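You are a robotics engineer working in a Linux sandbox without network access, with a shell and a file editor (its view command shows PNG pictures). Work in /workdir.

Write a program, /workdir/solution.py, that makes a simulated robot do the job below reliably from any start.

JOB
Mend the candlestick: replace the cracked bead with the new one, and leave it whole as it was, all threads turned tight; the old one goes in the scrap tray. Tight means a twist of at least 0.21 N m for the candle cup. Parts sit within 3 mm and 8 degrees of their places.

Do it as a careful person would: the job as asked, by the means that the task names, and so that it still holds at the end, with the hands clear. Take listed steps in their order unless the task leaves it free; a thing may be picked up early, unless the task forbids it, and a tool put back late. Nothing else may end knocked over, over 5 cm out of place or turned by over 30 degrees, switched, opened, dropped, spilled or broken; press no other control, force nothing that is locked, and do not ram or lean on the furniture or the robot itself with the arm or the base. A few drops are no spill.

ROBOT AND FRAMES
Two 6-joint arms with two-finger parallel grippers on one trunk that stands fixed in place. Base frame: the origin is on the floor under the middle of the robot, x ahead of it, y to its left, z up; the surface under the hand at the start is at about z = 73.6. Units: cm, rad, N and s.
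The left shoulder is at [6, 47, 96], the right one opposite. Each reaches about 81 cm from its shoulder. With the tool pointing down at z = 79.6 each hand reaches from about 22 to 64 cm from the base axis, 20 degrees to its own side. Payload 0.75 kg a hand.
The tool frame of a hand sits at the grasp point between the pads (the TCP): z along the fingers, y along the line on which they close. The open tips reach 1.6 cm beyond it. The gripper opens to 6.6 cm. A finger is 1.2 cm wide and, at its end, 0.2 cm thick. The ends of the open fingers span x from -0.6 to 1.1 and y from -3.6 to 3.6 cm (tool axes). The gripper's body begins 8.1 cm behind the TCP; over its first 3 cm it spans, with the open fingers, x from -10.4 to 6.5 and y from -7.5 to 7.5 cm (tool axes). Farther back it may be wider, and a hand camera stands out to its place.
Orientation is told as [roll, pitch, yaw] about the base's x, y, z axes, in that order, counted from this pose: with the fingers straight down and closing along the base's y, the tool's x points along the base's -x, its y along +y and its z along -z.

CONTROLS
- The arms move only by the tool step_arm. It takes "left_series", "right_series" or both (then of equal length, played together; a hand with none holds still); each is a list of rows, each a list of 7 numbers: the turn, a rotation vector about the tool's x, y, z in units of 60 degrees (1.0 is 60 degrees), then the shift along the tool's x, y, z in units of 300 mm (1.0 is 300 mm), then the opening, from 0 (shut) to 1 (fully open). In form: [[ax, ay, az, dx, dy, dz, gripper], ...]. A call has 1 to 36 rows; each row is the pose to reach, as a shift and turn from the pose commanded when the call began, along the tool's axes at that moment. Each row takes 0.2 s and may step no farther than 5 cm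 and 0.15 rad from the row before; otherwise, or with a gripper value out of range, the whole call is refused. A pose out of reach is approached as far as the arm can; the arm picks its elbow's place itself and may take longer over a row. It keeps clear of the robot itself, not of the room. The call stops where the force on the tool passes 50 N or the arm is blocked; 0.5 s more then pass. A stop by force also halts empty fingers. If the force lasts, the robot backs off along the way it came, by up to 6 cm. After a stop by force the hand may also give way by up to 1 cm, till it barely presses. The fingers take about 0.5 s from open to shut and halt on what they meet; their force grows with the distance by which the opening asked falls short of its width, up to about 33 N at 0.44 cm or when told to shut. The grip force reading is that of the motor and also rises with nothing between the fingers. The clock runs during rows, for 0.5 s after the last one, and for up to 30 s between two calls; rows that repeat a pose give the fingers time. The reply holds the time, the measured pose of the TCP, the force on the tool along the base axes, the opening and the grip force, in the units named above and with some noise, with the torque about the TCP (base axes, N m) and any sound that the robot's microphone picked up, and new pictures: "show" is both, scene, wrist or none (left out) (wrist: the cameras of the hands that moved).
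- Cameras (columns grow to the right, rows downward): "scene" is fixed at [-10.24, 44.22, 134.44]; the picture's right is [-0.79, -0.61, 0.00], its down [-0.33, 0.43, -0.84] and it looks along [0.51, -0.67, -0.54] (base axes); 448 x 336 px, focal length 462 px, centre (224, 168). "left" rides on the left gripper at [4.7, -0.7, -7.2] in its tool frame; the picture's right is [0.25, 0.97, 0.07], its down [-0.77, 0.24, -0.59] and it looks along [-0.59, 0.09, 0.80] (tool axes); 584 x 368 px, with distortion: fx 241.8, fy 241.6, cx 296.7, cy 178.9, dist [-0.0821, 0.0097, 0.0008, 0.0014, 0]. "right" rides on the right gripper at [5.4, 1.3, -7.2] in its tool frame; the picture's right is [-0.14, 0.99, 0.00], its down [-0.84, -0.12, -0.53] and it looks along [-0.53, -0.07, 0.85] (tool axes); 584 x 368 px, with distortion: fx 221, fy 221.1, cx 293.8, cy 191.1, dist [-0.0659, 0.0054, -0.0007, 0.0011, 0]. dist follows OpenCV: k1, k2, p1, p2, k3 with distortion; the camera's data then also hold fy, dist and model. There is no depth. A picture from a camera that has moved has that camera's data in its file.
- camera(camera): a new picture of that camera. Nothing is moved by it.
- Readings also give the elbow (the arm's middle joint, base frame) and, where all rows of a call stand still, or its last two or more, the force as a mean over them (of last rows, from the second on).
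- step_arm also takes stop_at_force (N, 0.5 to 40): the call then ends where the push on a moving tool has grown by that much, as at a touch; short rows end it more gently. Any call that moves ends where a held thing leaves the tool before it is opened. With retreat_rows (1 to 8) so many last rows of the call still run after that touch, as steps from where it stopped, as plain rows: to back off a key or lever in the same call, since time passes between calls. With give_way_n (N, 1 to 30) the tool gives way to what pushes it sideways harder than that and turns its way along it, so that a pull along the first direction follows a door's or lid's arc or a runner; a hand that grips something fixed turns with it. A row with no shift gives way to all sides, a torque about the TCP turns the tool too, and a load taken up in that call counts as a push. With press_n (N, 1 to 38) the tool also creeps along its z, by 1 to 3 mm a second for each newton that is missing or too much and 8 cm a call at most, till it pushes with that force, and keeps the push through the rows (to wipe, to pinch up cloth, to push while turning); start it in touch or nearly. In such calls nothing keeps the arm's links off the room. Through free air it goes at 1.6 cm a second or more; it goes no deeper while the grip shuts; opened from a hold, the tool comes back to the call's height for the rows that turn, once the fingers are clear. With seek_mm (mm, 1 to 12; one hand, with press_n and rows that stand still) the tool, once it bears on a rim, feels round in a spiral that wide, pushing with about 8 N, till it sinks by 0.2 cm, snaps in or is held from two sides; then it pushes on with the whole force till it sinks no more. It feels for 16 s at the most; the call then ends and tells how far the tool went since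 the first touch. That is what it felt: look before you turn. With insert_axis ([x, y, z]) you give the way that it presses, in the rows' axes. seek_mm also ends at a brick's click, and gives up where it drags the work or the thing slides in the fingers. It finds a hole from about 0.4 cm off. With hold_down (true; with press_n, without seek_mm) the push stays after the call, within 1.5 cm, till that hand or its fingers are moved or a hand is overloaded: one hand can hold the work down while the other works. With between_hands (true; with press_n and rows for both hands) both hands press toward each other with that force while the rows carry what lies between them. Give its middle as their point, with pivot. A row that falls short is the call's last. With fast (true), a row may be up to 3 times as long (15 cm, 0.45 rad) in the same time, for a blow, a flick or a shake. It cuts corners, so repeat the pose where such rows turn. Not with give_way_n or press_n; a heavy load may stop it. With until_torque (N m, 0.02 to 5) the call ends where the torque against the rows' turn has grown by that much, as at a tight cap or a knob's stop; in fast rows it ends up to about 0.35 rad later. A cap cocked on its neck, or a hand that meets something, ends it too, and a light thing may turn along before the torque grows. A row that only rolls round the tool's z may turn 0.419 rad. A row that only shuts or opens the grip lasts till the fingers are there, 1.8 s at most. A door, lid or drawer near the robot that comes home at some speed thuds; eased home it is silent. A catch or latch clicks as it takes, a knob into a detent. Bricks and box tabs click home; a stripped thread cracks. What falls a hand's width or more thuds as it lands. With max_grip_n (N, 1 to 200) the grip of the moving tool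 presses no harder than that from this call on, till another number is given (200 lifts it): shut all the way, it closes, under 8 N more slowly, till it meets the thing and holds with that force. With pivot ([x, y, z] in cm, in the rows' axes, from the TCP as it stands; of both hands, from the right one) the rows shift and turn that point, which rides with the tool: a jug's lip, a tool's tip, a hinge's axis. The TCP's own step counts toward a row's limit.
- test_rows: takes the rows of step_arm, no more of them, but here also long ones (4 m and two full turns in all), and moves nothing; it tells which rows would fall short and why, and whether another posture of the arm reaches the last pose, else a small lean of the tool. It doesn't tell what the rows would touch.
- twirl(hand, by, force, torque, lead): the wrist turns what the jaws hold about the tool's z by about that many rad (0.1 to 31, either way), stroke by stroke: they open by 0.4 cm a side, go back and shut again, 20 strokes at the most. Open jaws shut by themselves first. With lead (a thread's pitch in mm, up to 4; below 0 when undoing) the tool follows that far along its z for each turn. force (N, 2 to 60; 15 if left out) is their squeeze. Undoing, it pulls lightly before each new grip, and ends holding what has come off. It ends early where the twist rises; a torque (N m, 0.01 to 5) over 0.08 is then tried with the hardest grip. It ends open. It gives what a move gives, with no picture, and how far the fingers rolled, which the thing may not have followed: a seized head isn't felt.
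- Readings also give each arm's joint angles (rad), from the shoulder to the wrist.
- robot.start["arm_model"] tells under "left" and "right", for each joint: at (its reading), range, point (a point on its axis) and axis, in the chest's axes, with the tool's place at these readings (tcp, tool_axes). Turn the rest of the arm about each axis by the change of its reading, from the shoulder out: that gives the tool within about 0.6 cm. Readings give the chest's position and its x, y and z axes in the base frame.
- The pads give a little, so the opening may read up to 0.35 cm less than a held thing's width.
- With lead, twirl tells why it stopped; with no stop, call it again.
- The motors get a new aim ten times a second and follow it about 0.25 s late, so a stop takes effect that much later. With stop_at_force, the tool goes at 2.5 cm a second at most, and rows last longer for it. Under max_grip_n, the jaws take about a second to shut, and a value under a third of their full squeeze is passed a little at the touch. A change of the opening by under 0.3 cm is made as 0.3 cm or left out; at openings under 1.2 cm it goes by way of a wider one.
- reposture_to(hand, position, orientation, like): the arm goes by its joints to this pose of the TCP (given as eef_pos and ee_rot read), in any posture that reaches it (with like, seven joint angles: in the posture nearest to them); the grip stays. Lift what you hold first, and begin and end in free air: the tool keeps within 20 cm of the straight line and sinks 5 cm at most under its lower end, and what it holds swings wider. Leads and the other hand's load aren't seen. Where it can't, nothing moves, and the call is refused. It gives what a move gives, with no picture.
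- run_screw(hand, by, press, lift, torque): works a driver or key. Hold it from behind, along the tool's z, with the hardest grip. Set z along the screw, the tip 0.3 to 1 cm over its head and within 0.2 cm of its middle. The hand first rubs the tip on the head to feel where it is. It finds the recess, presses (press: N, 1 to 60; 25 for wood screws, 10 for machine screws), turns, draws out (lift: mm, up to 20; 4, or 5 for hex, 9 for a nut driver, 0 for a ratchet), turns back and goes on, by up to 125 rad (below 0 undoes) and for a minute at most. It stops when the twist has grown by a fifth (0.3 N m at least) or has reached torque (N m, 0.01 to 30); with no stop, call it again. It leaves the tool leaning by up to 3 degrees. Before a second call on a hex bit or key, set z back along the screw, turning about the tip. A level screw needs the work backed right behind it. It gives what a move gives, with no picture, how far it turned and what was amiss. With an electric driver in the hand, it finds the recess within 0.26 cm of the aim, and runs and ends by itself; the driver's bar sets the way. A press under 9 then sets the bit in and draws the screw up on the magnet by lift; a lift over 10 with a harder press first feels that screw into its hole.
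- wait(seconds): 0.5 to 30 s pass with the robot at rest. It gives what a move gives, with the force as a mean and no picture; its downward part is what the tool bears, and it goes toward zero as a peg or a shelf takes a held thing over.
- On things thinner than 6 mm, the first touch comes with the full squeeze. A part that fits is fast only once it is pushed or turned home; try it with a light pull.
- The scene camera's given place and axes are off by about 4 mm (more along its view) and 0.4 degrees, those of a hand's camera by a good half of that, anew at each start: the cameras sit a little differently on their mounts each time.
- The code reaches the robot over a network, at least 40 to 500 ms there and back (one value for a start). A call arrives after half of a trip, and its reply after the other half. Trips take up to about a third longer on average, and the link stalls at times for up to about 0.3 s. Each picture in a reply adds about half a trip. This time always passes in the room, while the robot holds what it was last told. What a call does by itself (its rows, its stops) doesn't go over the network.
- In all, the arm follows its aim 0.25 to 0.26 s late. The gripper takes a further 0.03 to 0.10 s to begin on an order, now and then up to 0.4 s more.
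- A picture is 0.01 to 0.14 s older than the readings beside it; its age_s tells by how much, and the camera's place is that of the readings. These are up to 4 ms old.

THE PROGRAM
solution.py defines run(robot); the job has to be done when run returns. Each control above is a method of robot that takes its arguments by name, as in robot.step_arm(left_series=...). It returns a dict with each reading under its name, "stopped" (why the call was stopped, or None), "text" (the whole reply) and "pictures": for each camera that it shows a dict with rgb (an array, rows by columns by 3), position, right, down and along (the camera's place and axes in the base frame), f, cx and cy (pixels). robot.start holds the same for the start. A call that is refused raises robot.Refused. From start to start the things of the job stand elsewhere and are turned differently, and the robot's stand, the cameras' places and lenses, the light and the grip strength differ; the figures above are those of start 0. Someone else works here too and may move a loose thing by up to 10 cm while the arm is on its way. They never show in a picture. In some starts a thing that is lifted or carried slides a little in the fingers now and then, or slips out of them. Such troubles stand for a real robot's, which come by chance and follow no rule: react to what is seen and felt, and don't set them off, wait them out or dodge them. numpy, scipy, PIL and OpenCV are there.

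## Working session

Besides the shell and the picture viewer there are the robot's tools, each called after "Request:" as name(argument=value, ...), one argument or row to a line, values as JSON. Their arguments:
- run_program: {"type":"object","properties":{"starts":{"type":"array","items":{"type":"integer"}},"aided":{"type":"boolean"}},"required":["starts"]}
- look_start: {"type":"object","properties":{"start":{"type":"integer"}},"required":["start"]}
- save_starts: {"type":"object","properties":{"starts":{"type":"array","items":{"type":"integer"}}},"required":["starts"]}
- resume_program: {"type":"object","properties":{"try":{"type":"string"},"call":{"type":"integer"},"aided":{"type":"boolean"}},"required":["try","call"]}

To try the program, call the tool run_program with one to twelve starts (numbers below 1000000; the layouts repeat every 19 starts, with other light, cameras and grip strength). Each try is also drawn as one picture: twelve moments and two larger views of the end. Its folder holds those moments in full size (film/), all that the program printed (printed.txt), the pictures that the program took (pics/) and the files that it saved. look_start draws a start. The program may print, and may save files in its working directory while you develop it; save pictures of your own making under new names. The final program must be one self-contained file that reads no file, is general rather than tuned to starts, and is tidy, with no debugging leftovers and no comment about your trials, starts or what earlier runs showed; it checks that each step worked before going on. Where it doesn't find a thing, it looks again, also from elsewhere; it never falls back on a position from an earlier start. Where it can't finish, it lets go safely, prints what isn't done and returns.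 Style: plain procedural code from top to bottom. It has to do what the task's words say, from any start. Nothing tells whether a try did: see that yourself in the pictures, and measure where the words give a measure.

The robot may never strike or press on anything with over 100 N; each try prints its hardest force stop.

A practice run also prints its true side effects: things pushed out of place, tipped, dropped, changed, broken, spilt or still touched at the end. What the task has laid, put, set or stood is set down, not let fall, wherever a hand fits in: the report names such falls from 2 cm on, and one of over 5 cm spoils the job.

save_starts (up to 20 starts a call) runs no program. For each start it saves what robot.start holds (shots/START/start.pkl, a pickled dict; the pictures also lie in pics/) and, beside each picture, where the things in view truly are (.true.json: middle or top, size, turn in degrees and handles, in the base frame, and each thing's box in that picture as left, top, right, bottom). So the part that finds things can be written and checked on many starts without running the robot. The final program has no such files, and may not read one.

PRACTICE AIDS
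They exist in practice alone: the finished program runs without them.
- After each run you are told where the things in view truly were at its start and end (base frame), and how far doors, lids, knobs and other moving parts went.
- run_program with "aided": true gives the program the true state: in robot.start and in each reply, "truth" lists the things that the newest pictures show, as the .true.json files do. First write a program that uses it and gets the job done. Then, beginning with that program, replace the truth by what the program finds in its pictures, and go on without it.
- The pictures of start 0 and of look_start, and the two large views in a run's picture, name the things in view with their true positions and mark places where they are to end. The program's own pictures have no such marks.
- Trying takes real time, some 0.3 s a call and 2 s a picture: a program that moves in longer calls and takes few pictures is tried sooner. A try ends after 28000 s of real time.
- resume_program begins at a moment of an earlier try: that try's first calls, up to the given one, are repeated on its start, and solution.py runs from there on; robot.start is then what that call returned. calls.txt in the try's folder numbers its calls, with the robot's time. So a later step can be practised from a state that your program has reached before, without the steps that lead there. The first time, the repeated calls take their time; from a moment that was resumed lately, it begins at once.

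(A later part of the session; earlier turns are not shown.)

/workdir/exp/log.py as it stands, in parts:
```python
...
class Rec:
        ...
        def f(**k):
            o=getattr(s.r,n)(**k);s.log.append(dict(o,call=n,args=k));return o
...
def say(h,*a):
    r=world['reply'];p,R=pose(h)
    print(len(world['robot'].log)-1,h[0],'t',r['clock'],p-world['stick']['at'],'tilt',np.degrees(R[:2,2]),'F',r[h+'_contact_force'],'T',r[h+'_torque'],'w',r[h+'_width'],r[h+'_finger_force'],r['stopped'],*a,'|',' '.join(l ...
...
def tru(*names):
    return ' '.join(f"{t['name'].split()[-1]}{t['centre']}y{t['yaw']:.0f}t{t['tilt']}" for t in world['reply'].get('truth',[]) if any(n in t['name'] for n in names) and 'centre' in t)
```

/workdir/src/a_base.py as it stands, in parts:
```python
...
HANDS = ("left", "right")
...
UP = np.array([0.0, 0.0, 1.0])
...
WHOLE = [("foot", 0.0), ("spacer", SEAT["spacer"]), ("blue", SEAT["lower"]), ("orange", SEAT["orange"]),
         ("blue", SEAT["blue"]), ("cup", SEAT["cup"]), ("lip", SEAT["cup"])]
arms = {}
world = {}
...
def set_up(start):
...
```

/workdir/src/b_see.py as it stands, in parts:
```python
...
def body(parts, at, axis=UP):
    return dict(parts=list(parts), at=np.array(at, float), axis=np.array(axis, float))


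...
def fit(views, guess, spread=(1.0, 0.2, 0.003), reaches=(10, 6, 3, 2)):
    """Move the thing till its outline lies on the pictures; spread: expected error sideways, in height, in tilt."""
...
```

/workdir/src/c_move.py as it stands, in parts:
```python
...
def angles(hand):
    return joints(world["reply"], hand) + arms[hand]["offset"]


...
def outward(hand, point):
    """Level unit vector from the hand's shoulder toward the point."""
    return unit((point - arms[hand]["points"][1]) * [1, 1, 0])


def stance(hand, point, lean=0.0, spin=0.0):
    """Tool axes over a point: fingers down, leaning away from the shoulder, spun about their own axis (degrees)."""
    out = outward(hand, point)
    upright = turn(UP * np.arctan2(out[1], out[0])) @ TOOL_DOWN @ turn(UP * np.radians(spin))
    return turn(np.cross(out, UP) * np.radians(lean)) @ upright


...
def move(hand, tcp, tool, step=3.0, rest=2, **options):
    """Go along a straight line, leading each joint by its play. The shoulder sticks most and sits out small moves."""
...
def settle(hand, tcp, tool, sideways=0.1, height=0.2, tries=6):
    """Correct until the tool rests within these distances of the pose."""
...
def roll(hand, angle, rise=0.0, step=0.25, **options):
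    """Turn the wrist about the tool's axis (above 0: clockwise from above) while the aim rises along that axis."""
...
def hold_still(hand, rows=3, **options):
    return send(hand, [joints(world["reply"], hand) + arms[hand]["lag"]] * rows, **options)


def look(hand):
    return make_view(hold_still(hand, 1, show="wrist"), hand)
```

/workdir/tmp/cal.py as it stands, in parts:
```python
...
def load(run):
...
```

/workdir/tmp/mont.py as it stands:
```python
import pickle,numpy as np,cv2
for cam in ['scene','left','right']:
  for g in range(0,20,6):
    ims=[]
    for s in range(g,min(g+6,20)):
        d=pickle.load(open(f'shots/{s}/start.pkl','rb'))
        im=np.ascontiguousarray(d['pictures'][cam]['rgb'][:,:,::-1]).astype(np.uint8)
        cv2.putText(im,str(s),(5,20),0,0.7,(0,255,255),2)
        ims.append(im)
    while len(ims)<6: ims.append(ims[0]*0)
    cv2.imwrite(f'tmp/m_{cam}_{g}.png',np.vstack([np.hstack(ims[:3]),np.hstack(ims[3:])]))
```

```bash
cd /workdir && ls && cat build.sh && cat src/a_base.py && cat src/c_move.py
```

```text
__pycache__
ba.py
build.sh
exp
kin.py
lib.py
mont.py
pics
runs
shots
solution.py
src
start0
tmp
#!/bin/bash
cd /workdir; cat src/[a-y]_*.py "$@" > solution.py; python3 -m py_compile solution.py
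import cv2
import numpy as np
from scipy.optimize import least_squares
from scipy.spatial.transform import Rotation

HANDS = ("left", "right")
JOINTS = [0, 1, 3, 4, 5, 6]
UP = np.array([0.0, 0.0, 1.0])
TOOL_DOWN = np.diag([-1.0, 1.0, -1.0])

# Each part is a solid of revolution: its colour and its (radius, height) profile in cm, at scale 1.
SHAPES = {
    "foot": ("brass", [(4.95, 0.5), (1.1, 2.0)]),
    "spacer": ("brass", [(1.3, 0.1), (1.3, 0.9)]),
    "blue": ("blue", [(1.0, 0.0), (1.36, 0.25), (1.54, 0.75), (1.6, 1.39), (1.54, 2.03), (1.36, 2.53), (1.0, 2.78)]),
    "orange": ("orange", [(0.8, 0.0), (1.5, 0.48), (1.98, 1.25), (1.98, 1.95), (1.5, 2.72), (0.8, 3.2)]),
    "cup": ("brass", [(1.1, 0.0), (1.52, 0.45), (1.52, 3.7)]),
    "lip": ("brass", [(1.69, 3.75), (1.69, 3.95)]),
}
SEAT = {"spacer": 3.0, "lower": 3.99, "orange": 6.78, "blue": 9.98, "cup": 12.76}
ROD_TOP = 13.8
BENCH = 74.5
PLAY = np.array([2.2, 15.0, 4.0, 3.0, 2.0, 3.0]) / 1000
WHOLE = [("foot", 0.0), ("spacer", SEAT["spacer"]), ("blue", SEAT["lower"]), ("orange", SEAT["orange"]),
         ("blue", SEAT["blue"]), ("cup", SEAT["cup"]), ("lip", SEAT["cup"])]

arms = {}
world = {}


# ---------------------------------------------------------------- geometry

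def unit(v):
    return v / (np.linalg.norm(v, axis=-1, keepdims=True) + 1e-12)


def turn(rotvec):
    return cv2.Rodrigues(np.array(rotvec, float))[0]


def rotvec(matrix):
    return Rotation.from_matrix(matrix).as_rotvec()


def nearest_rotation(matrix):
    u, _, vt = np.linalg.svd(matrix)
    return u @ vt


def across(axis):
    """Two unit vectors square to the axis and to each other."""
    first = unit(np.cross(axis, np.eye(3)[np.argmin(np.abs(axis))]))
    return np.array([first, np.cross(axis, first)])


def forward(hand, q, jacobian=False):
    """Tool position and axes at true joint angles q."""
    arm = arms[hand]
    rot, shift, axes, points = np.eye(3), arm["shift"], [], []
    for axis, point, angle in zip(arm["axes"], arm["points"], q - arm["at"]):
        axes.append(rot @ axis)
        points.append(rot @ point + shift)
        rot = rot @ turn(axis * angle)
        shift = points[-1] - rot @ point
    tcp = rot @ arm["tcp"] + shift
    if jacobian:
        return tcp, rot @ arm["tool"], np.vstack([np.cross(axes, tcp - np.array(points)).T, np.transpose(axes)])
    return tcp, rot @ arm["tool"]


def joints(reply, hand):
    return np.array(reply[hand + "_joint angles"])[JOINTS]


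def set_up(start):
    for hand in HANDS:
        model, picture = start["arm_model"][hand], start["pictures"][hand]
        chest = np.array(start["chest position"])
        tool = Rotation.from_euler("xyz", start[hand + "_ee_rot"]).as_matrix() @ TOOL_DOWN
        arms[hand] = dict(
            at=np.array(model["at"])[JOINTS], limits=np.array(model["range"])[JOINTS],
            axes=unit(np.array(model["axis"])[JOINTS]), points=np.array(model["point"])[JOINTS] + chest,
            tcp=model["tcp"] + chest, tool=nearest_rotation(np.transpose(model["tool_axes"])),
            eye=tool.T @ (picture["position"] - np.array(start[hand + "_eef_pos"])),
            eye_axes=tool.T @ nearest_rotation(np.transpose([picture[k] for k in ("right", "down", "along")])),
            focal=np.array([picture["f"], picture.get("fy", picture["f"])]),
            centre=np.array([picture["cx"], picture["cy"]]), dist=np.array(picture.get("dist", np.zeros(5)), float),
            offset=np.zeros(6), shift=np.zeros(3), lag=np.zeros(6), grip=1.0,
            white=np.array([1.05, 1.02, 0.93]), hues=(26.0, 43.0))
    world.update(scale=0.96, reply=start)


# ---------------------------------------------------------------- motion

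def inverse(hand, tcp, tool, q, shoulder=True):
    """True joint angles nearest to q that put the tool at this pose, or as near to it as the arm reaches."""
    low, high = arms[hand]["limits"].T + [[0.05, 0.05, 0.33, 0.05, 0.05, 0.1], [-0.1] * 6]
    lever = np.repeat([1, 20 if shoulder else 2], 3)
    for _ in range(60):
        at, axes, jacobian = forward(hand, q, True)
        error = np.r_[tcp - at, rotvec(tool @ axes.T)] * lever
        jacobian = jacobian * lever[:, None] * [1, shoulder, 1, 1, 1, 1]
        step = np.linalg.solve(jacobian.T @ jacobian + 0.05 * np.eye(6), jacobian.T @ error)
        q = np.clip(q + step * 0.3 / max(0.3, np.abs(step).max()), low, high)
        if np.abs(step).max() < 1e-5:
            break
    return q


def angles(hand):
    return joints(world["reply"], hand) + arms[hand]["offset"]


def pose(hand):
    return forward(hand, angles(hand))


def outward(hand, point):
    """Level unit vector from the hand's shoulder toward the point."""
    return unit((point - arms[hand]["points"][1]) * [1, 1, 0])


def stance(hand, point, lean=0.0, spin=0.0):
    """Tool axes over a point: fingers down, leaning away from the shoulder, spun about their own axis (degrees)."""
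    out = outward(hand, point)
    upright = turn(UP * np.arctan2(out[1], out[0])) @ TOOL_DOWN @ turn(UP * np.radians(spin))
    return turn(np.cross(out, UP) * np.radians(lean)) @ upright


def send(hand, aims, **options):
    """Play a list of joint aims as rows."""
    arm, before = arms[hand], joints(world["reply"], hand)
    tcp, tool = forward(hand, before + arm["lag"])
    poses = [forward(hand, aim) for aim in aims]
    rows = [np.r_[rotvec(tool.T @ axes) / np.radians(60), tool.T @ (at - tcp) / 30, arm["grip"]].tolist()
            for at, axes in poses]
    reply = world["reply"] = world["robot"].step_arm(**{hand + "_series": rows}, **options)
    arm["lag"] = np.clip(aims[-1] - joints(reply, hand), -PLAY, PLAY)
    return reply


def move(hand, tcp, tool, step=3.0, rest=2, **options):
    """Go along a straight line, leading each joint by its play. The shoulder sticks most and sits out small moves."""
    arm, q = arms[hand], angles(hand)
    at, axes = forward(hand, q)
    swing = rotvec(tool @ axes.T)
    count = min(int(max(np.linalg.norm(tcp - at) / step, np.linalg.norm(swing) / 0.1)) + 1, 36 - rest)
    near, near_axes = forward(hand, inverse(hand, tcp, tool, q, False))
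    shoulder = np.linalg.norm(near - tcp) > 0.02 or np.linalg.norm(rotvec(tool @ near_axes.T)) > 0.012
    aims, lag, turned = [], arm["lag"], q
    for share in np.arange(1, count + 1) / count:
        q = inverse(hand, at + share * (tcp - at), turn(share * swing) @ axes, q, shoulder)
        moving = np.abs(q - turned) > [0.0005, 0.002, 0.002, 0.004, 0.0015, 0.004]
        lag, turned = np.where(moving, np.sign(q - turned) * PLAY, lag), np.where(moving, q, turned)
        aims.append(q - arm["offset"] + lag)
    return send(hand, aims + aims[-1:] * rest, **options)


def settle(hand, tcp, tool, sideways=0.1, height=0.2, tries=6):
    """Correct until the tool rests within these distances of the pose."""
    for _ in range(tries):
        at, axes = pose(hand)
        if (np.linalg.norm((tcp - at)[:2]) < sideways and abs(tcp[2] - at[2]) < height
                and np.linalg.norm(rotvec(tool @ axes.T)) < 0.02):
            return True
        move(hand, tcp, tool, step=1.0)
    return False


def roll(hand, angle, rise=0.0, step=0.25, **options):
    """Turn the wrist about the tool's axis (above 0: clockwise from above) while the aim rises along that axis."""
    count = min(int(abs(angle) / step) + 1, 36)
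    rows = [[0, 0, share * angle / np.radians(60), 0, 0, -share * rise / 30, arms[hand]["grip"]]
            for share in np.arange(1, count + 1) / count]
    world["reply"] = world["robot"].step_arm(**{hand + "_series": np.array(rows).tolist()}, **options)
    return world["reply"]


def hold_still(hand, rows=3, **options):
    return send(hand, [joints(world["reply"], hand) + arms[hand]["lag"]] * rows, **options)


def look(hand):
    return make_view(hold_still(hand, 1, show="wrist"), hand)
```

```bash
cd /workdir && cat src/b_see.py && cat exp/log.py exp/e4.py && cat lib.py mont.py
```

```text
# ---------------------------------------------------------------- pictures

def ramp(x, low, high):
    return np.clip((x - low) / (high - low), 0, 1)


def make_view(reply, hand):
    view = dict(hand=hand, q=joints(reply, hand), width=reply[hand + "_width"],
                rgb=reply["pictures"][hand]["rgb"].astype(np.float32))
    place_camera(view)
    classify(view)
    return view


def place_camera(view):
    arm = arms[view["hand"]]
    view["tcp"], view["tool"] = forward(view["hand"], view["q"] + arm["offset"])
    view["eye"], view["axes"] = view["tcp"] + view["tool"] @ arm["eye"], view["tool"] @ arm["eye_axes"]


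def lens(hand, points):
    """Pixels of points given in the camera's own axes."""
    arm = arms[hand]
    k1, k2, p1, p2, k3 = arm["dist"]
    depth = np.maximum(points[..., 2], 0.4 * np.linalg.norm(points[..., :2], axis=-1))
    x, y = points[..., 0] / depth, points[..., 1] / depth
    r = x * x + y * y
    gain = 1 + r * (k1 + r * (k2 + r * k3))
    bent = [x * gain + 2 * p1 * x * y + p2 * (r + 2 * x * x), y * gain + 2 * p2 * x * y + p1 * (r + 2 * y * y)]
    return np.stack(bent, -1) * arm["focal"] + arm["centre"]


def project(view, points):
    return lens(view["hand"], (points - view["eye"]) @ view["axes"])


def ray(view, pixels):
    arm = arms[view["hand"]]
    bent = (np.reshape(pixels, (-1, 1, 2)) - arm["centre"]) / arm["focal"]
    flat = cv2.undistortPointsIter(bent, np.eye(3), arm["dist"], None, None, (3, 30, 1e-7))[:, 0]
    return np.squeeze(unit(np.c_[flat, np.ones(len(flat))]) @ view["axes"].T)


def on_level(view, pixels, z):
    rays = ray(view, pixels)
    return view["eye"] + rays * (z - view["eye"][2]) / np.minimum(rays[..., 2:], -0.05)


def sample(image, pixels):
    """Values of the image at a two-dimensional array of pixels, zero outside."""
    return cv2.remap(image, pixels.astype(np.float32), None, cv2.INTER_LINEAR)


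def finger_edges(width, side, back):
    """Front outer, front inner, rear inner and rear outer edge of a finger, `back` cm behind its tip."""
    tips = np.array([[0.76, 0.28, 1.6], [0.76, 0.0, 1.6], [-0.2, 0.0, 1.6], [-0.2, 0.28, 1.6]])
    slopes = np.array([[0.209, 0.417, -1], [0.17, 0.0, -1], [-0.354, 0.097, -1], [-0.209, 0.417, -1]])
    return (tips[:, None] + [0, width / 2, 0] + slopes[:, None] * np.reshape(back, (-1, 1))) * [1, side, 1]


def classify(view):
    """Add to the view how much each pixel looks like each material, and which pixels the fingers leave free."""
    arm = arms[view["hand"]]
    balanced = cv2.GaussianBlur(view["rgb"] / arm["white"].astype(np.float32), (0, 0), 0.8)
    hue, sat, value = cv2.split(cv2.cvtColor(balanced, cv2.COLOR_RGB2HSV))
    hue = (hue + 60) % 360 - 60
    orange, brass = arm["hues"]
    split, lit = (orange + brass) / 2, ramp(value * sat, 8, 16)
    view["blue"] = lit * ramp(sat, 0.28, 0.48) * ramp(np.abs(hue - 232), 35, 20)
    view["orange"] = lit * ramp(sat, 0.5, 0.72) * ramp(hue, orange - 14, orange - 9) * ramp(hue, split + 3, split - 2)
    view["brass"] = lit * ramp(sat, 0.28, 0.5) * ramp(hue, split - 6, split - 1) * ramp(hue, brass + 25, brass + 15)
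    view["red"] = lit * ramp(sat, 0.3, 0.45) * ramp(hue, -35, -25) * ramp(hue, orange - 8, orange - 13)
    view["grey"] = ramp(sat, 0.26, 0.16) * ramp(value, 22, 32)
    view["hue"] = hue
    free = np.zeros(hue.shape, np.float32)
    free[4:-4, 4:-4] = 1
    for side in (-1, 1):
        corners = finger_edges(view["width"], side, [0, 1.5, 3, 4.5, 6, 7.5]).reshape(-1, 3)
        hull = cv2.convexHull(lens(view["hand"], (corners - arm["eye"]) @ arm["eye_axes"]).astype(np.int32))
        cv2.fillConvexPoly(free, hull, 0)
        cv2.polylines(free, [hull], True, 0, 7)
    view["free"] = free


def locate_camera(hand, views):
    """Correct the camera's place on the hand by where the open fingertips show."""
    arm = arms[hand]
    grey = np.mean([view["rgb"].max(2) for view in views], axis=0)
    points, tangents = [], []
    for side in (-1, 1):
        outer, front, rear, _ = finger_edges(6.6, side, np.linspace(0, 2.6, 12))
        for line in (outer[:0:-1], np.linspace(front[0], rear[0], 14)[3:-3], rear[1:]):
            points += list(line)
            tangents += [side * unit(line[1] - line[0])] * len(line)
    points, tangents = (points - arm["eye"]) @ arm["eye_axes"], tangents @ arm["eye_axes"]
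    normals = unit(lens(hand, points + 0.01 * tangents) - lens(hand, points)) @ [[0, 1], [-1, 0]]
    grid = np.mgrid[-0.8:0.81:0.08, -0.8:0.81:0.08, -1.4:1.41:0.2].reshape(3, -1).T
    pixels, soft = lens(hand, points - grid[:, None]), cv2.GaussianBlur(np.log(grey + 20), (0, 0), 1.2)
    contrast = np.clip(sample(soft, pixels + 2 * normals) - sample(soft, pixels - 2 * normals), -0.7, 0.7)
    error = grid[contrast.mean(1).argmax()]
    for reach in (4, 2.5):
        steps, pixels = np.arange(-reach, reach + 0.1, 0.25), lens(hand, points - error)
        line = pixels[:, None] + normals[:, None] * steps[:, None]
        slope = sample(grey, line + normals[:, None]) - sample(grey, line - normals[:, None])
        weight = np.maximum(slope - 0.6 * slope.max(1, keepdims=True), 1e-9)
        found = pixels + normals * (weight @ steps / weight.sum(1))[:, None]
        error = least_squares(lambda e: ((lens(hand, points - e) - found) * normals).sum(1), error,
                              loss="soft_l1", f_scale=0.3).x
    arm["eye"] = arm["eye"] + arm["eye_axes"] @ error


# ---------------------------------------------------------------- outlines

def body(parts, at, axis=UP):
    return dict(parts=list(parts), at=np.array(at, float), axis=np.array(axis, float))


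def outline(view, thing):
    """Visible outline of a thing: points (relative to its base, at scale 1), picture normals, part numbers."""
    angles = np.linspace(0, 2 * np.pi, 72, endpoint=False)
    circle = np.c_[np.cos(angles), np.sin(angles)] @ across(thing["axis"])
    free, found = view["free"].copy(), []
    eye_height = (view["eye"] - thing["at"]) @ thing["axis"] / world["scale"]
    middles = np.array([base + np.mean(SHAPES[name][1], 0)[1] for name, base in thing["parts"]])
    for number in np.argsort(np.abs(middles - eye_height)):
        name, base = thing["parts"][number]
        points = np.vstack([r * circle + (base + z) * thing["axis"] for r, z in SHAPES[name][1]])
        pixels = project(view, thing["at"] + world["scale"] * points)
        hull = cv2.convexHull(pixels.astype(np.float32), returnPoints=False).ravel()
        ahead = np.roll(hull, -1)
        sides = pixels[ahead] - pixels[hull]
        length = np.r_[0, np.cumsum(np.linalg.norm(sides, axis=1))]
        share, side = np.modf(np.interp(np.arange(0, length[-1] - 0.01, 2.5), length, np.arange(len(length))))
        side = side.astype(int)
        rim = points[hull[side]] + share[:, None] * (points[ahead[side]] - points[hull[side]])
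        seen = sample(free, project(view, thing["at"] + world["scale"] * rim)[None])[0] > 0.99
        found.append((rim[seen], unit(sides[side][seen]) @ [[0, -1], [1, 0]], np.full(seen.sum(), number)))
        cover = np.round(pixels[hull]).astype(np.int32)
        cv2.fillConvexPoly(free, cover, 0)
        cv2.polylines(free, [cover], True, 0, 3)
    return [np.concatenate(column) for column in zip(*found)]


def find_edges(view, thing, reach):
    """Search within `reach` pixels of the expected outline for where each part's colour ends."""
    points, normals, numbers = outline(view, thing)
    edges = dict(view=view, points=points, normals=normals, pixels=normals, numbers=numbers, expected=numbers)
    if not len(points):
        return edges
    pixels = project(view, thing["at"] + world["scale"] * points)
    steps = np.arange(-reach - 4, reach + 4.1, 0.5)
    line = pixels[:, None] + normals[:, None] * steps[:, None]
    like = np.zeros(line.shape[:2])
    for number in set(numbers):
        like[numbers == number] = sample(view[SHAPES[thing["parts"][number][0]][0]], line[numbers == number])
    total = np.cumsum(like, axis=1) - like / 2
    drop = (2 * total[:, 8:-8] - total[:, :-16] - total[:, 16:]) / 8
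    best = (drop * (1 - 0.3 * (steps[8:-8] / reach) ** 2)).argmax(1)
    pixels = pixels + normals * steps[8:-8][best, None]
    steps = np.arange(-3, 3.1, 0.5)
    for _ in range(2):
        colour = sample(view["rgb"], pixels[:, None] + normals[:, None] * steps[:, None])
        colour = colour - 0.6 * colour.mean(2, keepdims=True)
        inner, outer = colour[:, :2].mean(1), colour[:, -2:].mean(1)
        slope = -np.diff(np.einsum("ntc,nc->nt", colour, unit(inner - outer)), axis=1)
        weight = np.maximum(slope - 0.4 * slope.max(1, keepdims=True), 1e-9)
        pixels = pixels + normals * (weight @ (steps[1:] - 0.25) / weight.sum(1))[:, None]
    good = (drop.max(1) > 0.25) & (sample(view["free"], pixels[None])[0] > 0.99)
    return dict(edges, points=points[good], normals=normals[good], pixels=pixels[good], numbers=numbers[good])


def misfit(edges, at, tilt=np.eye(3)):
    pixels = project(edges["view"], at + world["scale"] * edges["points"] @ tilt.T)
    return ((pixels - edges["pixels"]) * edges["normals"]).sum(1)


def solve(residuals, spread, tolerance, rounds=3):
    """Robust least squares from zero: residuals(x) gives pixel errors and prior terms, spread the size of each unknown."""
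    x = np.zeros(len(spread))
    for _ in range(rounds):
        errors, priors = residuals(x)
        weight = np.r_[1 / np.sqrt(1 + (errors / tolerance) ** 2) / (2 * tolerance), np.ones(len(priors))]
        now = np.r_[errors, priors]
        slopes = np.transpose([(np.concatenate(residuals(x + step)) - now) * 1e3 for step in np.diag(spread) / 1e3])
        x = x - spread * np.linalg.lstsq(slopes * weight[:, None], now * weight, rcond=None)[0]
    return x


def fit(views, guess, spread=(1.0, 0.2, 0.003), reaches=(10, 6, 3, 2)):
    """Move the thing till its outline lies on the pictures; spread: expected error sideways, in height, in tilt."""
    thing = dict(guess)
    spread = np.array(spread)[[0, 0, 1, 2, 2]]
    for reach in reaches:
        edges = [find_edges(view, thing, reach) for view in views]
        sideways = across(thing["axis"])
        so_far = np.r_[thing["at"] - guess["at"], sideways @ np.cross(guess["axis"], thing["axis"])]
        x = solve(lambda x: (np.concatenate([misfit(e, thing["at"] + x[:3], turn(x[3:] @ sideways)) for e in edges]),
                             (so_far + x) / spread), spread, reach / 4)
        thing.update(at=thing["at"] + x[:3], axis=turn(x[3:] @ sideways) @ thing["axis"])
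    edges = [find_edges(view, thing, 3) for view in views]
    count = len(thing["parts"])
    hits = sum(np.bincount(e["numbers"][np.abs(misfit(e, thing["at"])) < 1.2], minlength=count) for e in edges)
    expected = sum(np.bincount(e["expected"], minlength=count) for e in edges)
    return dict(thing, match=hits.sum() / (expected.sum() + 6), matches=hits / (expected + 2), seen=expected)


def blobs(view, colour, smallest=25):
    """Centres of the patches of a colour, largest first."""
    mask = (view[colour] * view["free"] > 0.5).astype(np.uint8)
    _, _, stats, centres = cv2.connectedComponentsWithStats(cv2.morphologyEx(mask, cv2.MORPH_OPEN, np.ones((3, 3))))
    return [centres[i] for i in 1 + np.argsort(-stats[1:, 4]) if stats[i, 4] >= smallest]


def spot_candlestick(view):
    """The whole candlestick in a picture whose camera pose is only roughly known, or None."""
    best = dict(match=0.45)
    for pixel in blobs(view, "blue")[:6]:
        for seat in ("blue", "lower"):
            height = world["scale"] * (SEAT[seat] + 1.4)
            bead = on_level(view, pixel, BENCH + height)
            for stretch in (1.0, 0.85, 1.15):
                guess = body(WHOLE, view["eye"] + stretch * (bead - view["eye"]) - height * UP)
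                if best["match"] < 0.7 and 15 < guess["at"][0] < 65 and abs(guess["at"][1]) < 35:
                    found = fit([view], guess, (3.0, 3.0, 0.08), (12, 10, 8, 5, 3, 2))
                    if found["match"] > best["match"] and abs(found["at"][2] - BENCH) < 7 and found["axis"][2] > 0.97:
                        best = found
    return best if "at" in best else None


def learn_colours(hand, sightings):
    """Take this camera's grey from the felt round the foot, and its orange and brass from the candlestick."""
    angles = np.linspace(0, 2 * np.pi, 60)
    ring = np.c_[np.cos(angles), np.sin(angles), 0 * angles]

    def gather(layer, radius, height):
        values = []
        for view, thing in sightings:
            pixels = project(view, thing["at"] + world["scale"] * (radius * ring + height * thing["axis"]))[None]
            values += list(sample(view[layer], pixels)[sample(view["free"], pixels) > 0.99])
        return np.array(values)

    felt = np.vstack([gather("rgb", radius, 0) for radius in (6.0, 6.5, 7.0)]) + 1
    arms[hand]["white"] = np.median(felt / felt.mean(1, keepdims=True), axis=0)
    for view, _ in sightings:
        classify(view)
    arms[hand]["hues"] = np.median(gather("hue", 0.8, SEAT["orange"] + 1.0)), np.median(gather("hue", 3.8, 1.0))
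    for view, _ in sightings:
        classify(view)


def calibrate(sightings):
    """Joint offsets of the arms, and the candlestick's place and scale, from (view, fitted candlestick) pairs."""
    spread = np.r_[np.tile([0.02, 0.012, 0.012, 0.06, 0.04, 0.06, 0.4, 0.4, 0.3], 2), 5, 5, 5, 0.04]
    usual = np.r_[np.zeros(18), np.median([thing["at"] for _, thing in sightings], 0), 0.96]

    def apply(x):
        for i, hand in enumerate(HANDS):
            arms[hand].update(offset=x[9 * i:9 * i + 6], shift=x[9 * i + 6:9 * i + 9])
        world.update(stick=body(WHOLE, x[18:21]), scale=x[21])
        for view, _ in sightings:
            place_camera(view)
        return np.concatenate([misfit(e, x[18:21], tilt) for e, tilt in zip(edges, tilts)]), 3 * (x - usual) / spread

    edges = [find_edges(view, thing, 2) for view, thing in sightings]
    tilts = [turn(np.cross(thing["axis"], UP)) for _, thing in sightings]
    state = usual
    for tolerance in (20, 2, 0.7):
        state = state + solve(lambda x: apply(state + x), spread, tolerance)
        apply(state)
        edges = [find_edges(view, world["stick"], min(tolerance + 2, 8)) for view, _ in sightings]
        tilts = [np.eye(3)] * len(edges)
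    return [np.sum(np.abs(misfit(e, world["stick"]["at"])) < 1.5) / (len(e["expected"]) + 1) for e in edges]


import pickle,copy
np.set_printoptions(precision=2,suppress=True,linewidth=200)
class Rec:
    def __init__(s,r): s.r=r;s.start=r.start;s.Refused=r.Refused;s.log=[dict(r.start,call='start')]
    def __getattr__(s,n):
        def f(**k):
            o=getattr(s.r,n)(**k);s.log.append(dict(o,call=n,args=k));return o
        return f
def state(): return copy.deepcopy((arms,{k:v for k,v in world.items() if k not in('robot','reply','views')}))
def say(h,*a):
    r=world['reply'];p,R=pose(h)
    print(len(world['robot'].log)-1,h[0],'t',r['clock'],p-world['stick']['at'],'tilt',np.degrees(R[:2,2]),'F',r[h+'_contact_force'],'T',r[h+'_torque'],'w',r[h+'_width'],r[h+'_finger_force'],r['stopped'],*a,'|',' '.join(l for l in r['text'].split('\n') if not l.startswith(('left_','right_','clock','chest','right joints','left joints'))))
def run(robot):
    robot=Rec(robot);world['robot']=robot
    try: trial(robot)
    finally:
        pickle.dump(robot.log,open('log.pkl','wb'));pickle.dump(state(),open('state.pkl','wb'))
def tru(*names):
    return ' '.join(f"{t['name'].split()[-1]}{t['centre']}y{t['yaw']:.0f}t{t['tilt']}" for t in world['reply'].get('truth',[]) if any(n in t['name'] for n in names) and 'centre' in t)
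def trial(robot):
    set_up(robot.start)
    a,w=pickle.load(open('/workdir/tmp/cals.pkl','rb'))[0]
    for h in HANDS: arms[h].update(a[h])
    world.update(w);c=world['stick']['at'];s=world['scale']
    h='left';move(h,c-14*outward(h,c)+9*UP,stance(h,c,20))
    h='right';R=stance(h,c,0,90);move(h,c+24*UP-3*outward(h,c),R);arm=arms[h]
    print(settle(h,c+19.5*UP,R));say(h)
    v=look(h);f=fit([v],world['stick']);world['stick']=f;c=f['at']
    print(settle(h,c+15.2*s*UP,R));say(h)
    for k in range(3):
        arm['grip']=0;hold_still(h,5,max_grip_n=200);say(h)
        if k==0: roll(h,0,-1.0,show='wrist');say(h,tru('cup','foot'))
        for i in range(6):
            roll(h,-[.05,.1,.15,.3,.9,1.6][i],1.0 if (k,i)==(0,4) else 0,show='wrist');say(h,'%.2f'%angles(h)[5],tru('cup','foot'))
        arm['grip']=.7;hold_still(h,3);roll(h,3.1);say(h)
        v=look(h);f=fit([v],world['stick']);world['stick']=f;c=f['at']
        print(settle(h,c+15.2*s*UP,R));say(h)
import glob,pickle,time,sys
exec(''.join(open(f).read() for f in sorted(glob.glob('/workdir/src/[a-y]_*.py'))))
from mont import mont
np.set_printoptions(precision=2,suppress=True,linewidth=200)
def draw(view,things,zoom=1,crop=None):
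    im=np.ascontiguousarray(view['rgb'][:,:,::-1]).astype(np.uint8)
    im=cv2.resize(im,None,fx=zoom,fy=zoom,interpolation=cv2.INTER_CUBIC);P=[]
    for t in things:
        if t is None: continue
        pts,n,k=outline(view,t);px=project(view,t['at']+world['scale']*pts);P+=list(px)
        for u in px: cv2.circle(im,tuple(((u+.5)*zoom).astype(int)),0 if zoom<3 else 1,(0,255,0),-1)
        if zoom>1:
            for u in find_edges(view,t,3)['pixels']: cv2.circle(im,tuple(((u+.5)*zoom).astype(int)),0 if zoom<3 else 1,(255,0,255),-1)
    if crop and P:
        c=((np.min(P,0)+np.max(P,0))/2*zoom).astype(int);x=int(np.clip(c[0]-crop[0]//2,0,im.shape[1]-crop[0]));y=int(np.clip(c[1]-crop[1]//2,0,im.shape[0]-crop[1]))
        im=im[y:y+crop[1],x:x+crop[0]]
    return im
import sys,cv2,numpy as np
def mont(ims,out,cols=3,labels=None):
    h=max(i.shape[0] for i in ims); w=max(i.shape[1] for i in ims)
    rows=(len(ims)+cols-1)//cols
    M=np.zeros((rows*h,cols*w,3),np.uint8)
    for k,i in enumerate(ims):
        i=np.ascontiguousarray(i)
        if labels: cv2.putText(i,str(labels[k]),(4,16),0,0.5,(0,255,255),1)
        M[k//cols*h:k//cols*h+i.shape[0],k%cols*w:k%cols*w+i.shape[1]]=i
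    cv2.imwrite(out,M)
if __name__=='__main__':
    fs=sys.argv[2:]
    mont([cv2.imread(f) for f in fs],'/workdir/tmp/m.png',int(sys.argv[1]),[f.split('/')[-1][:-4] for f in fs])
```

```bash
cd /workdir && cat runs/007_start0/printed.txt | cut -c1-420; ls runs; python3 -c "
import pickle
L=pickle.load(open('runs/007_start0/log.pkl','rb'))
print(L[-1]['truth'])
print(L[-1]['text'])"
```

```text
False
8 r t 13.8 [ 0.09  0.05 19.67] tilt [0.06 0.2 ] F [5.4, 6.7, 1.0] T [-0.12, 0.09, -0.05] w 6.59 0.0 None | 
False
15 r t 22.9 [ 0.07  0.   14.69] tilt [-0.05 -0.15] F [1.0, 2.1, 1.7] T [-0.08, 0.1, 0.01] w 6.59 0.1 None | 
16 r t 24.8 [ 0.06 -0.02 14.54] tilt [-0.05 -0.15] F [2.5, 2.5, 8.1] T [0.04, -0.11, 0.0] w 2.9 32.6 None | 
17 r t 25.6 [ 0.04 -0.06 14.45] tilt [0.03 0.15] F [-1.7, -1.3, 14.9] T [-0.5, 0.3, -0.04] w 2.9 32.6 None foot[38.2, -2.8, 81.2]y-94t0 cup[38.3, -2.8, 88.9]y-94t0 | 
18 r t 26.5 [ 0.06 -0.03 14.56] tilt [0.13 0.29] F [-3.7, -2.9, 13.8] T [-0.2, 0.12, -0.06] w 2.9 33.0 None 1.53 foot[38.3, -2.8, 81.2]y-93t0 cup[38.3, -2.8, 88.9]y-91t0 | 
19 r t 27.4 [ 0.03 -0.01 14.56] tilt [0.04 0.36] F [-6.2, -5.6, 10.1] T [-0.32, 0.11, -0.02] w 2.9 33.0 None 1.43 foot[38.3, -2.8, 81.2]y-93t0 cup[38.3, -2.8, 88.9]y-85t0 | 
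20 r t 28.3 [ 0.02 -0.02 14.45] tilt [-0.02  0.28] F [-7.5, -8.4, 9.1] T [-0.31, 0.14, -0.05] w 2.9 32.6 None 1.28 foot[38.3, -2.7, 81.2]y-93t0 cup[38.3, -2.7, 88.9]y-77t0 | 
21 r t 29.4 [ 0.05  0.01 14.45] tilt [0.04 0.38] F [-2.3, -3.0, 12.3] T [-0.31, 0.19, -0.02] w 2.9 33.0 None 0.98 foot[38.3, -2.7, 81.2]y-93t0 cup[38.3, -2.7, 88.9]y-60t0 | 
Traceback (most recent call last):
  File "solution.py", line 475, in run
    try: trial(robot)
         ~~~~~^^^^^^^
  File "solution.py", line 494, in trial
    roll(h,-[.05,.1,.15,.3,.9,1.6][i],1.0 if (k,i)==(0,4) else 0,show='wrist');say(h,'%.2f'%angles(h)[5],tru('cup','foot'))
    ~~~~^^^^^^^^^^^^^^^^^^^^^^^^^^^^^^^^^^^^^^^^^^^^^^^^^^^^^^^^^^^^^^^^^^^^^^
  File "solution.py", line 449, in roll
    world["reply"] = world["robot"].step_arm(**{hand + "_series": np.array(rows).tolist()}, **options)
                     ~~~~~~~~~~~~~~~~~~~~~~~^^^^^^^^^^^^^^^^^^^^^^^^^^^^^^^^^^^^^^^^^^^^^^^^^^^^^^^^^^
  File "solution.py", line 467, in f
    o=getattr(s.r,n)(**k);s.log.append(dict(o,call=n,args=k));return o
Refused: row 1 steps farther than a row can; nothing moved
002_start0
003_start0
003_start11
003_start5
004_start0
005_start0
006_start0
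007_start0
[{'name': 'candlestick foot', 'centre': [38.3, -2.7, 81.2], 'size': [9.8, 9.8, 13.5], 'yaw': -93.0, 'tilt': 0, 'foot_top_z': [74.4, 88.0]}, {'name': 'brass spacer', 'centre': [38.3, -2.7, 77.9], 'size': [2.5, 2.5, 1.0], 'yaw': -93.0, 'tilt': 0, 'foot_top_z': [77.4, 78.4]}, {'name': 'large blue bead', 'centre': [38.3, -2.7, 79.7], 'size': [3.1, 3.1, 2.7], 'yaw': -93.0, 'tilt': 0, 'foot_top_z': [78.3, 81.1]}, {'name': 'new bead', 'centre': [33.7, 9.5, 76.0], 'size': [3.9, 3.9, 3.1], 'yaw': -90.0, 'tilt': 0, 'foot_top_z': [74.4, 77.6]}, {'name': 'large blue bead', 'centre': [38.3, -2.7, 85.6], 'size': [3.1, 3.1, 2.7], 'yaw': -93.0, 'tilt': 0, 'foot_top_z': [84.2, 87.0]}, {'name': 'candle cup', 'centre': [38.3, -2.7, 88.9], 'size': [3.0, 3.0, 3.9], 'yaw': -60.0, 'tilt': 0, 'foot_top_z': [87.0, 90.9]}, {'name': 'cracked bead', 'centre': [38.3, -2.7, 82.7], 'size': [3.9, 3.9, 3.1], 'yaw': -93.0, 'tilt': 0, 'foot_top_z': [81.1, 84.2]}, {'name': 'scrap tray', 'top': [33.2, -20.6, 74.9], 'size': [9.2, 8.0], 'yaw': 98.0}, {'name': 'repair board', 'centre': [33.0, -4.7, 74.0], 'size': [47.2, 24.5, 0.8], 'yaw': -93.0, 'tilt': 0, 'foot_top_z': [73.6, 74.4]}, {'name': 'label', 'centre': [32.6, 27.7, 78.7], 'size': [5.0, 7.5, 0.0], 'yaw': -85.0, 'tilt': 0, 'foot_top_z': [78.6, 78.7]}, {'name': 'label feeder', 'centre': [38.7, 28.2, 78.6], 'size': [8.0, 11.8, 9.8], 'yaw': -85.0, 'tilt': 0, 'foot_top_z': [73.6, 83.5]}, {'name': 'scrap tray', 'centre': [33.2, -20.6, 75.8], 'size': [9.8, 8.6, 2.7], 'yaw': 98.0, 'tilt': 0, 'foot_top_z': [74.4, 77.2]}, {'name': 'candlestick leaflet', 'centre': [67.0, -7.4, 86.9], 'size': [42.0, 19.3, 26.5], 'yaw': -91.0, 'tilt': 0, 'foot_top_z': [73.6, 100.2]}, {'name': 'mailer right lid wing', 'centre': [29.4, 40.8, 73.7], 'handles': [[28.6, 38.9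, 73.7]], 'moves': 'turns', 'axis': [-0.6, 0.8, 0.0], 'pivot': [30.9, 42.2, 73.7], 'now': 0.0, 'shut_open': [90.0, 0.0]}, {'name': 'mailer tuck flap', 'centre': [41.6, 41.0, 73.7], 'handles': [[42.5, 39.7, 73.7]], 'moves': 'turns', 'axis': [-0.8, -0.6, 0.0], 'pivot': [40.1, 42.9, 73.7], 'now': -0.0, 'shut_open': [90.0, 0.0]}, {'name': 'mailer right back ear', 'centre': [24.0, 46.7, 73.7], 'handles': [[22.4, 46.0, 73.7]], 'moves': 'turns', 'axis': [-0.6, 0.8, 0.0], 'pivot': [25.9, 47.9, 73.7], 'now': 0.0, 'shut_open': [90.0, 0.0]}]
clock: 29.4
left_eef_pos: [30.58, 8.77, 83.65]
left_ee_rot: [0.003, -0.368, -1.019]
left_contact_force: [0.4, -1.1, 1.8]
left_torque: [0.13, 0.07, -0.01]
left_width: 6.59
left_finger_force: 0.1
left_joint angles: [0.997, 0.347, 0.0, 1.948, 0.012, 0.478, -0.031]
left_elbow: [14.62, 33.7, 122.21]
right_eef_pos: [37.95, -1.77, 89.21]
right_ee_rot: [0.04, -0.042, -0.096]
right_contact_force: [-2.3, -3.0, 12.3]
right_torque: [-0.31, 0.19, -0.02]
right_width: 2.9
right_finger_force: 33.0
right_joint angles: [0.962, 0.744, 0.0, 0.993, -0.017, 1.351, 1.059]
right_elbow: [20.11, -26.79, 114.11]
right joints allow a turn about the tool's z of: [1.92, -4.014]
chest position: [-0.02, 0.01, 95.99]
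chest axes: [[1.0, 0.0, 0.0002], [0.0, 1.0, 0.0], [-0.0002, 0.0, 1.0]]
```

View /workdir/start0/pics/000_scene.png

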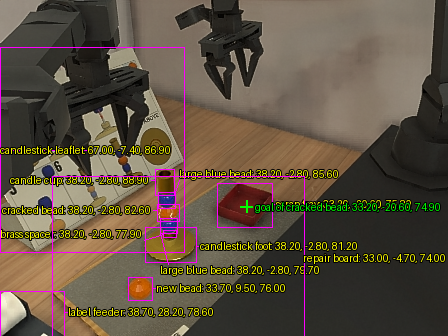

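```bash
cd /workdir && python3 - <<'E'
import re
s=open('src/c_move.py').read()
s=s.replace('''def roll(hand, angle, rise=0.0, step=0.25, **options):''','''def roll(hand, angle, rise=0.0, step=0.3, **options):''')
s=s.replace('''    count = min(int(abs(angle) / step) + 1, 36)
    rows = [[0, 0, share''','''    count = min(int(abs(angle) / (min(step, 0.14) if rise else step)) + 1, 36)
    rows = [[0, 0, share''')
open('src/c_move.py','w').write(s)
E
cat > exp/e5.py <<'E'
def trial(robot):
    set_up(robot.start)
    a,w=pickle.load(open('/workdir/tmp/cals.pkl','rb'))[0]
    for h in HANDS: arms[h].update(a[h])
    world.update(w);c=world['stick']['at'];s=world['scale']
    h='left';move(h,c-14*outward(h,c)+9*UP,stance(h,c,20))
    h='right';R=stance(h,c,0,150);move(h,c+24*UP-3*outward(h,c),stance(h,c,0,60));move(h,c+20*UP,R);arm=arms[h]
    print(settle(h,c+19.5*UP,R));say(h)
    v=look(h);f=fit([v],world['stick']);world['stick']=f;c=f['at']
    print(settle(h,c+15.2*s*UP,R));say(h)
    for k in range(12):
        arm['grip']=0;hold_still(h,5,max_grip_n=200);say(h)
        roll(h,-5.2);say(h,'%.2f'%angles(h)[5])
        look('left');say(h,tru('cup','foot'))
        arm['grip']=.7;hold_still(h,3);roll(h,5.2)
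        v=look(h);f=fit([v],body(WHOLE[:5],c));world['stick']=f;c=f['at'];print(c,f['match'],tru('cup','foot'))
        print(settle(h,c+15.2*s*UP,R,tries=2));say(h)
E
./build.sh exp/log.py exp/e5.py
```

```text
(no output)
```

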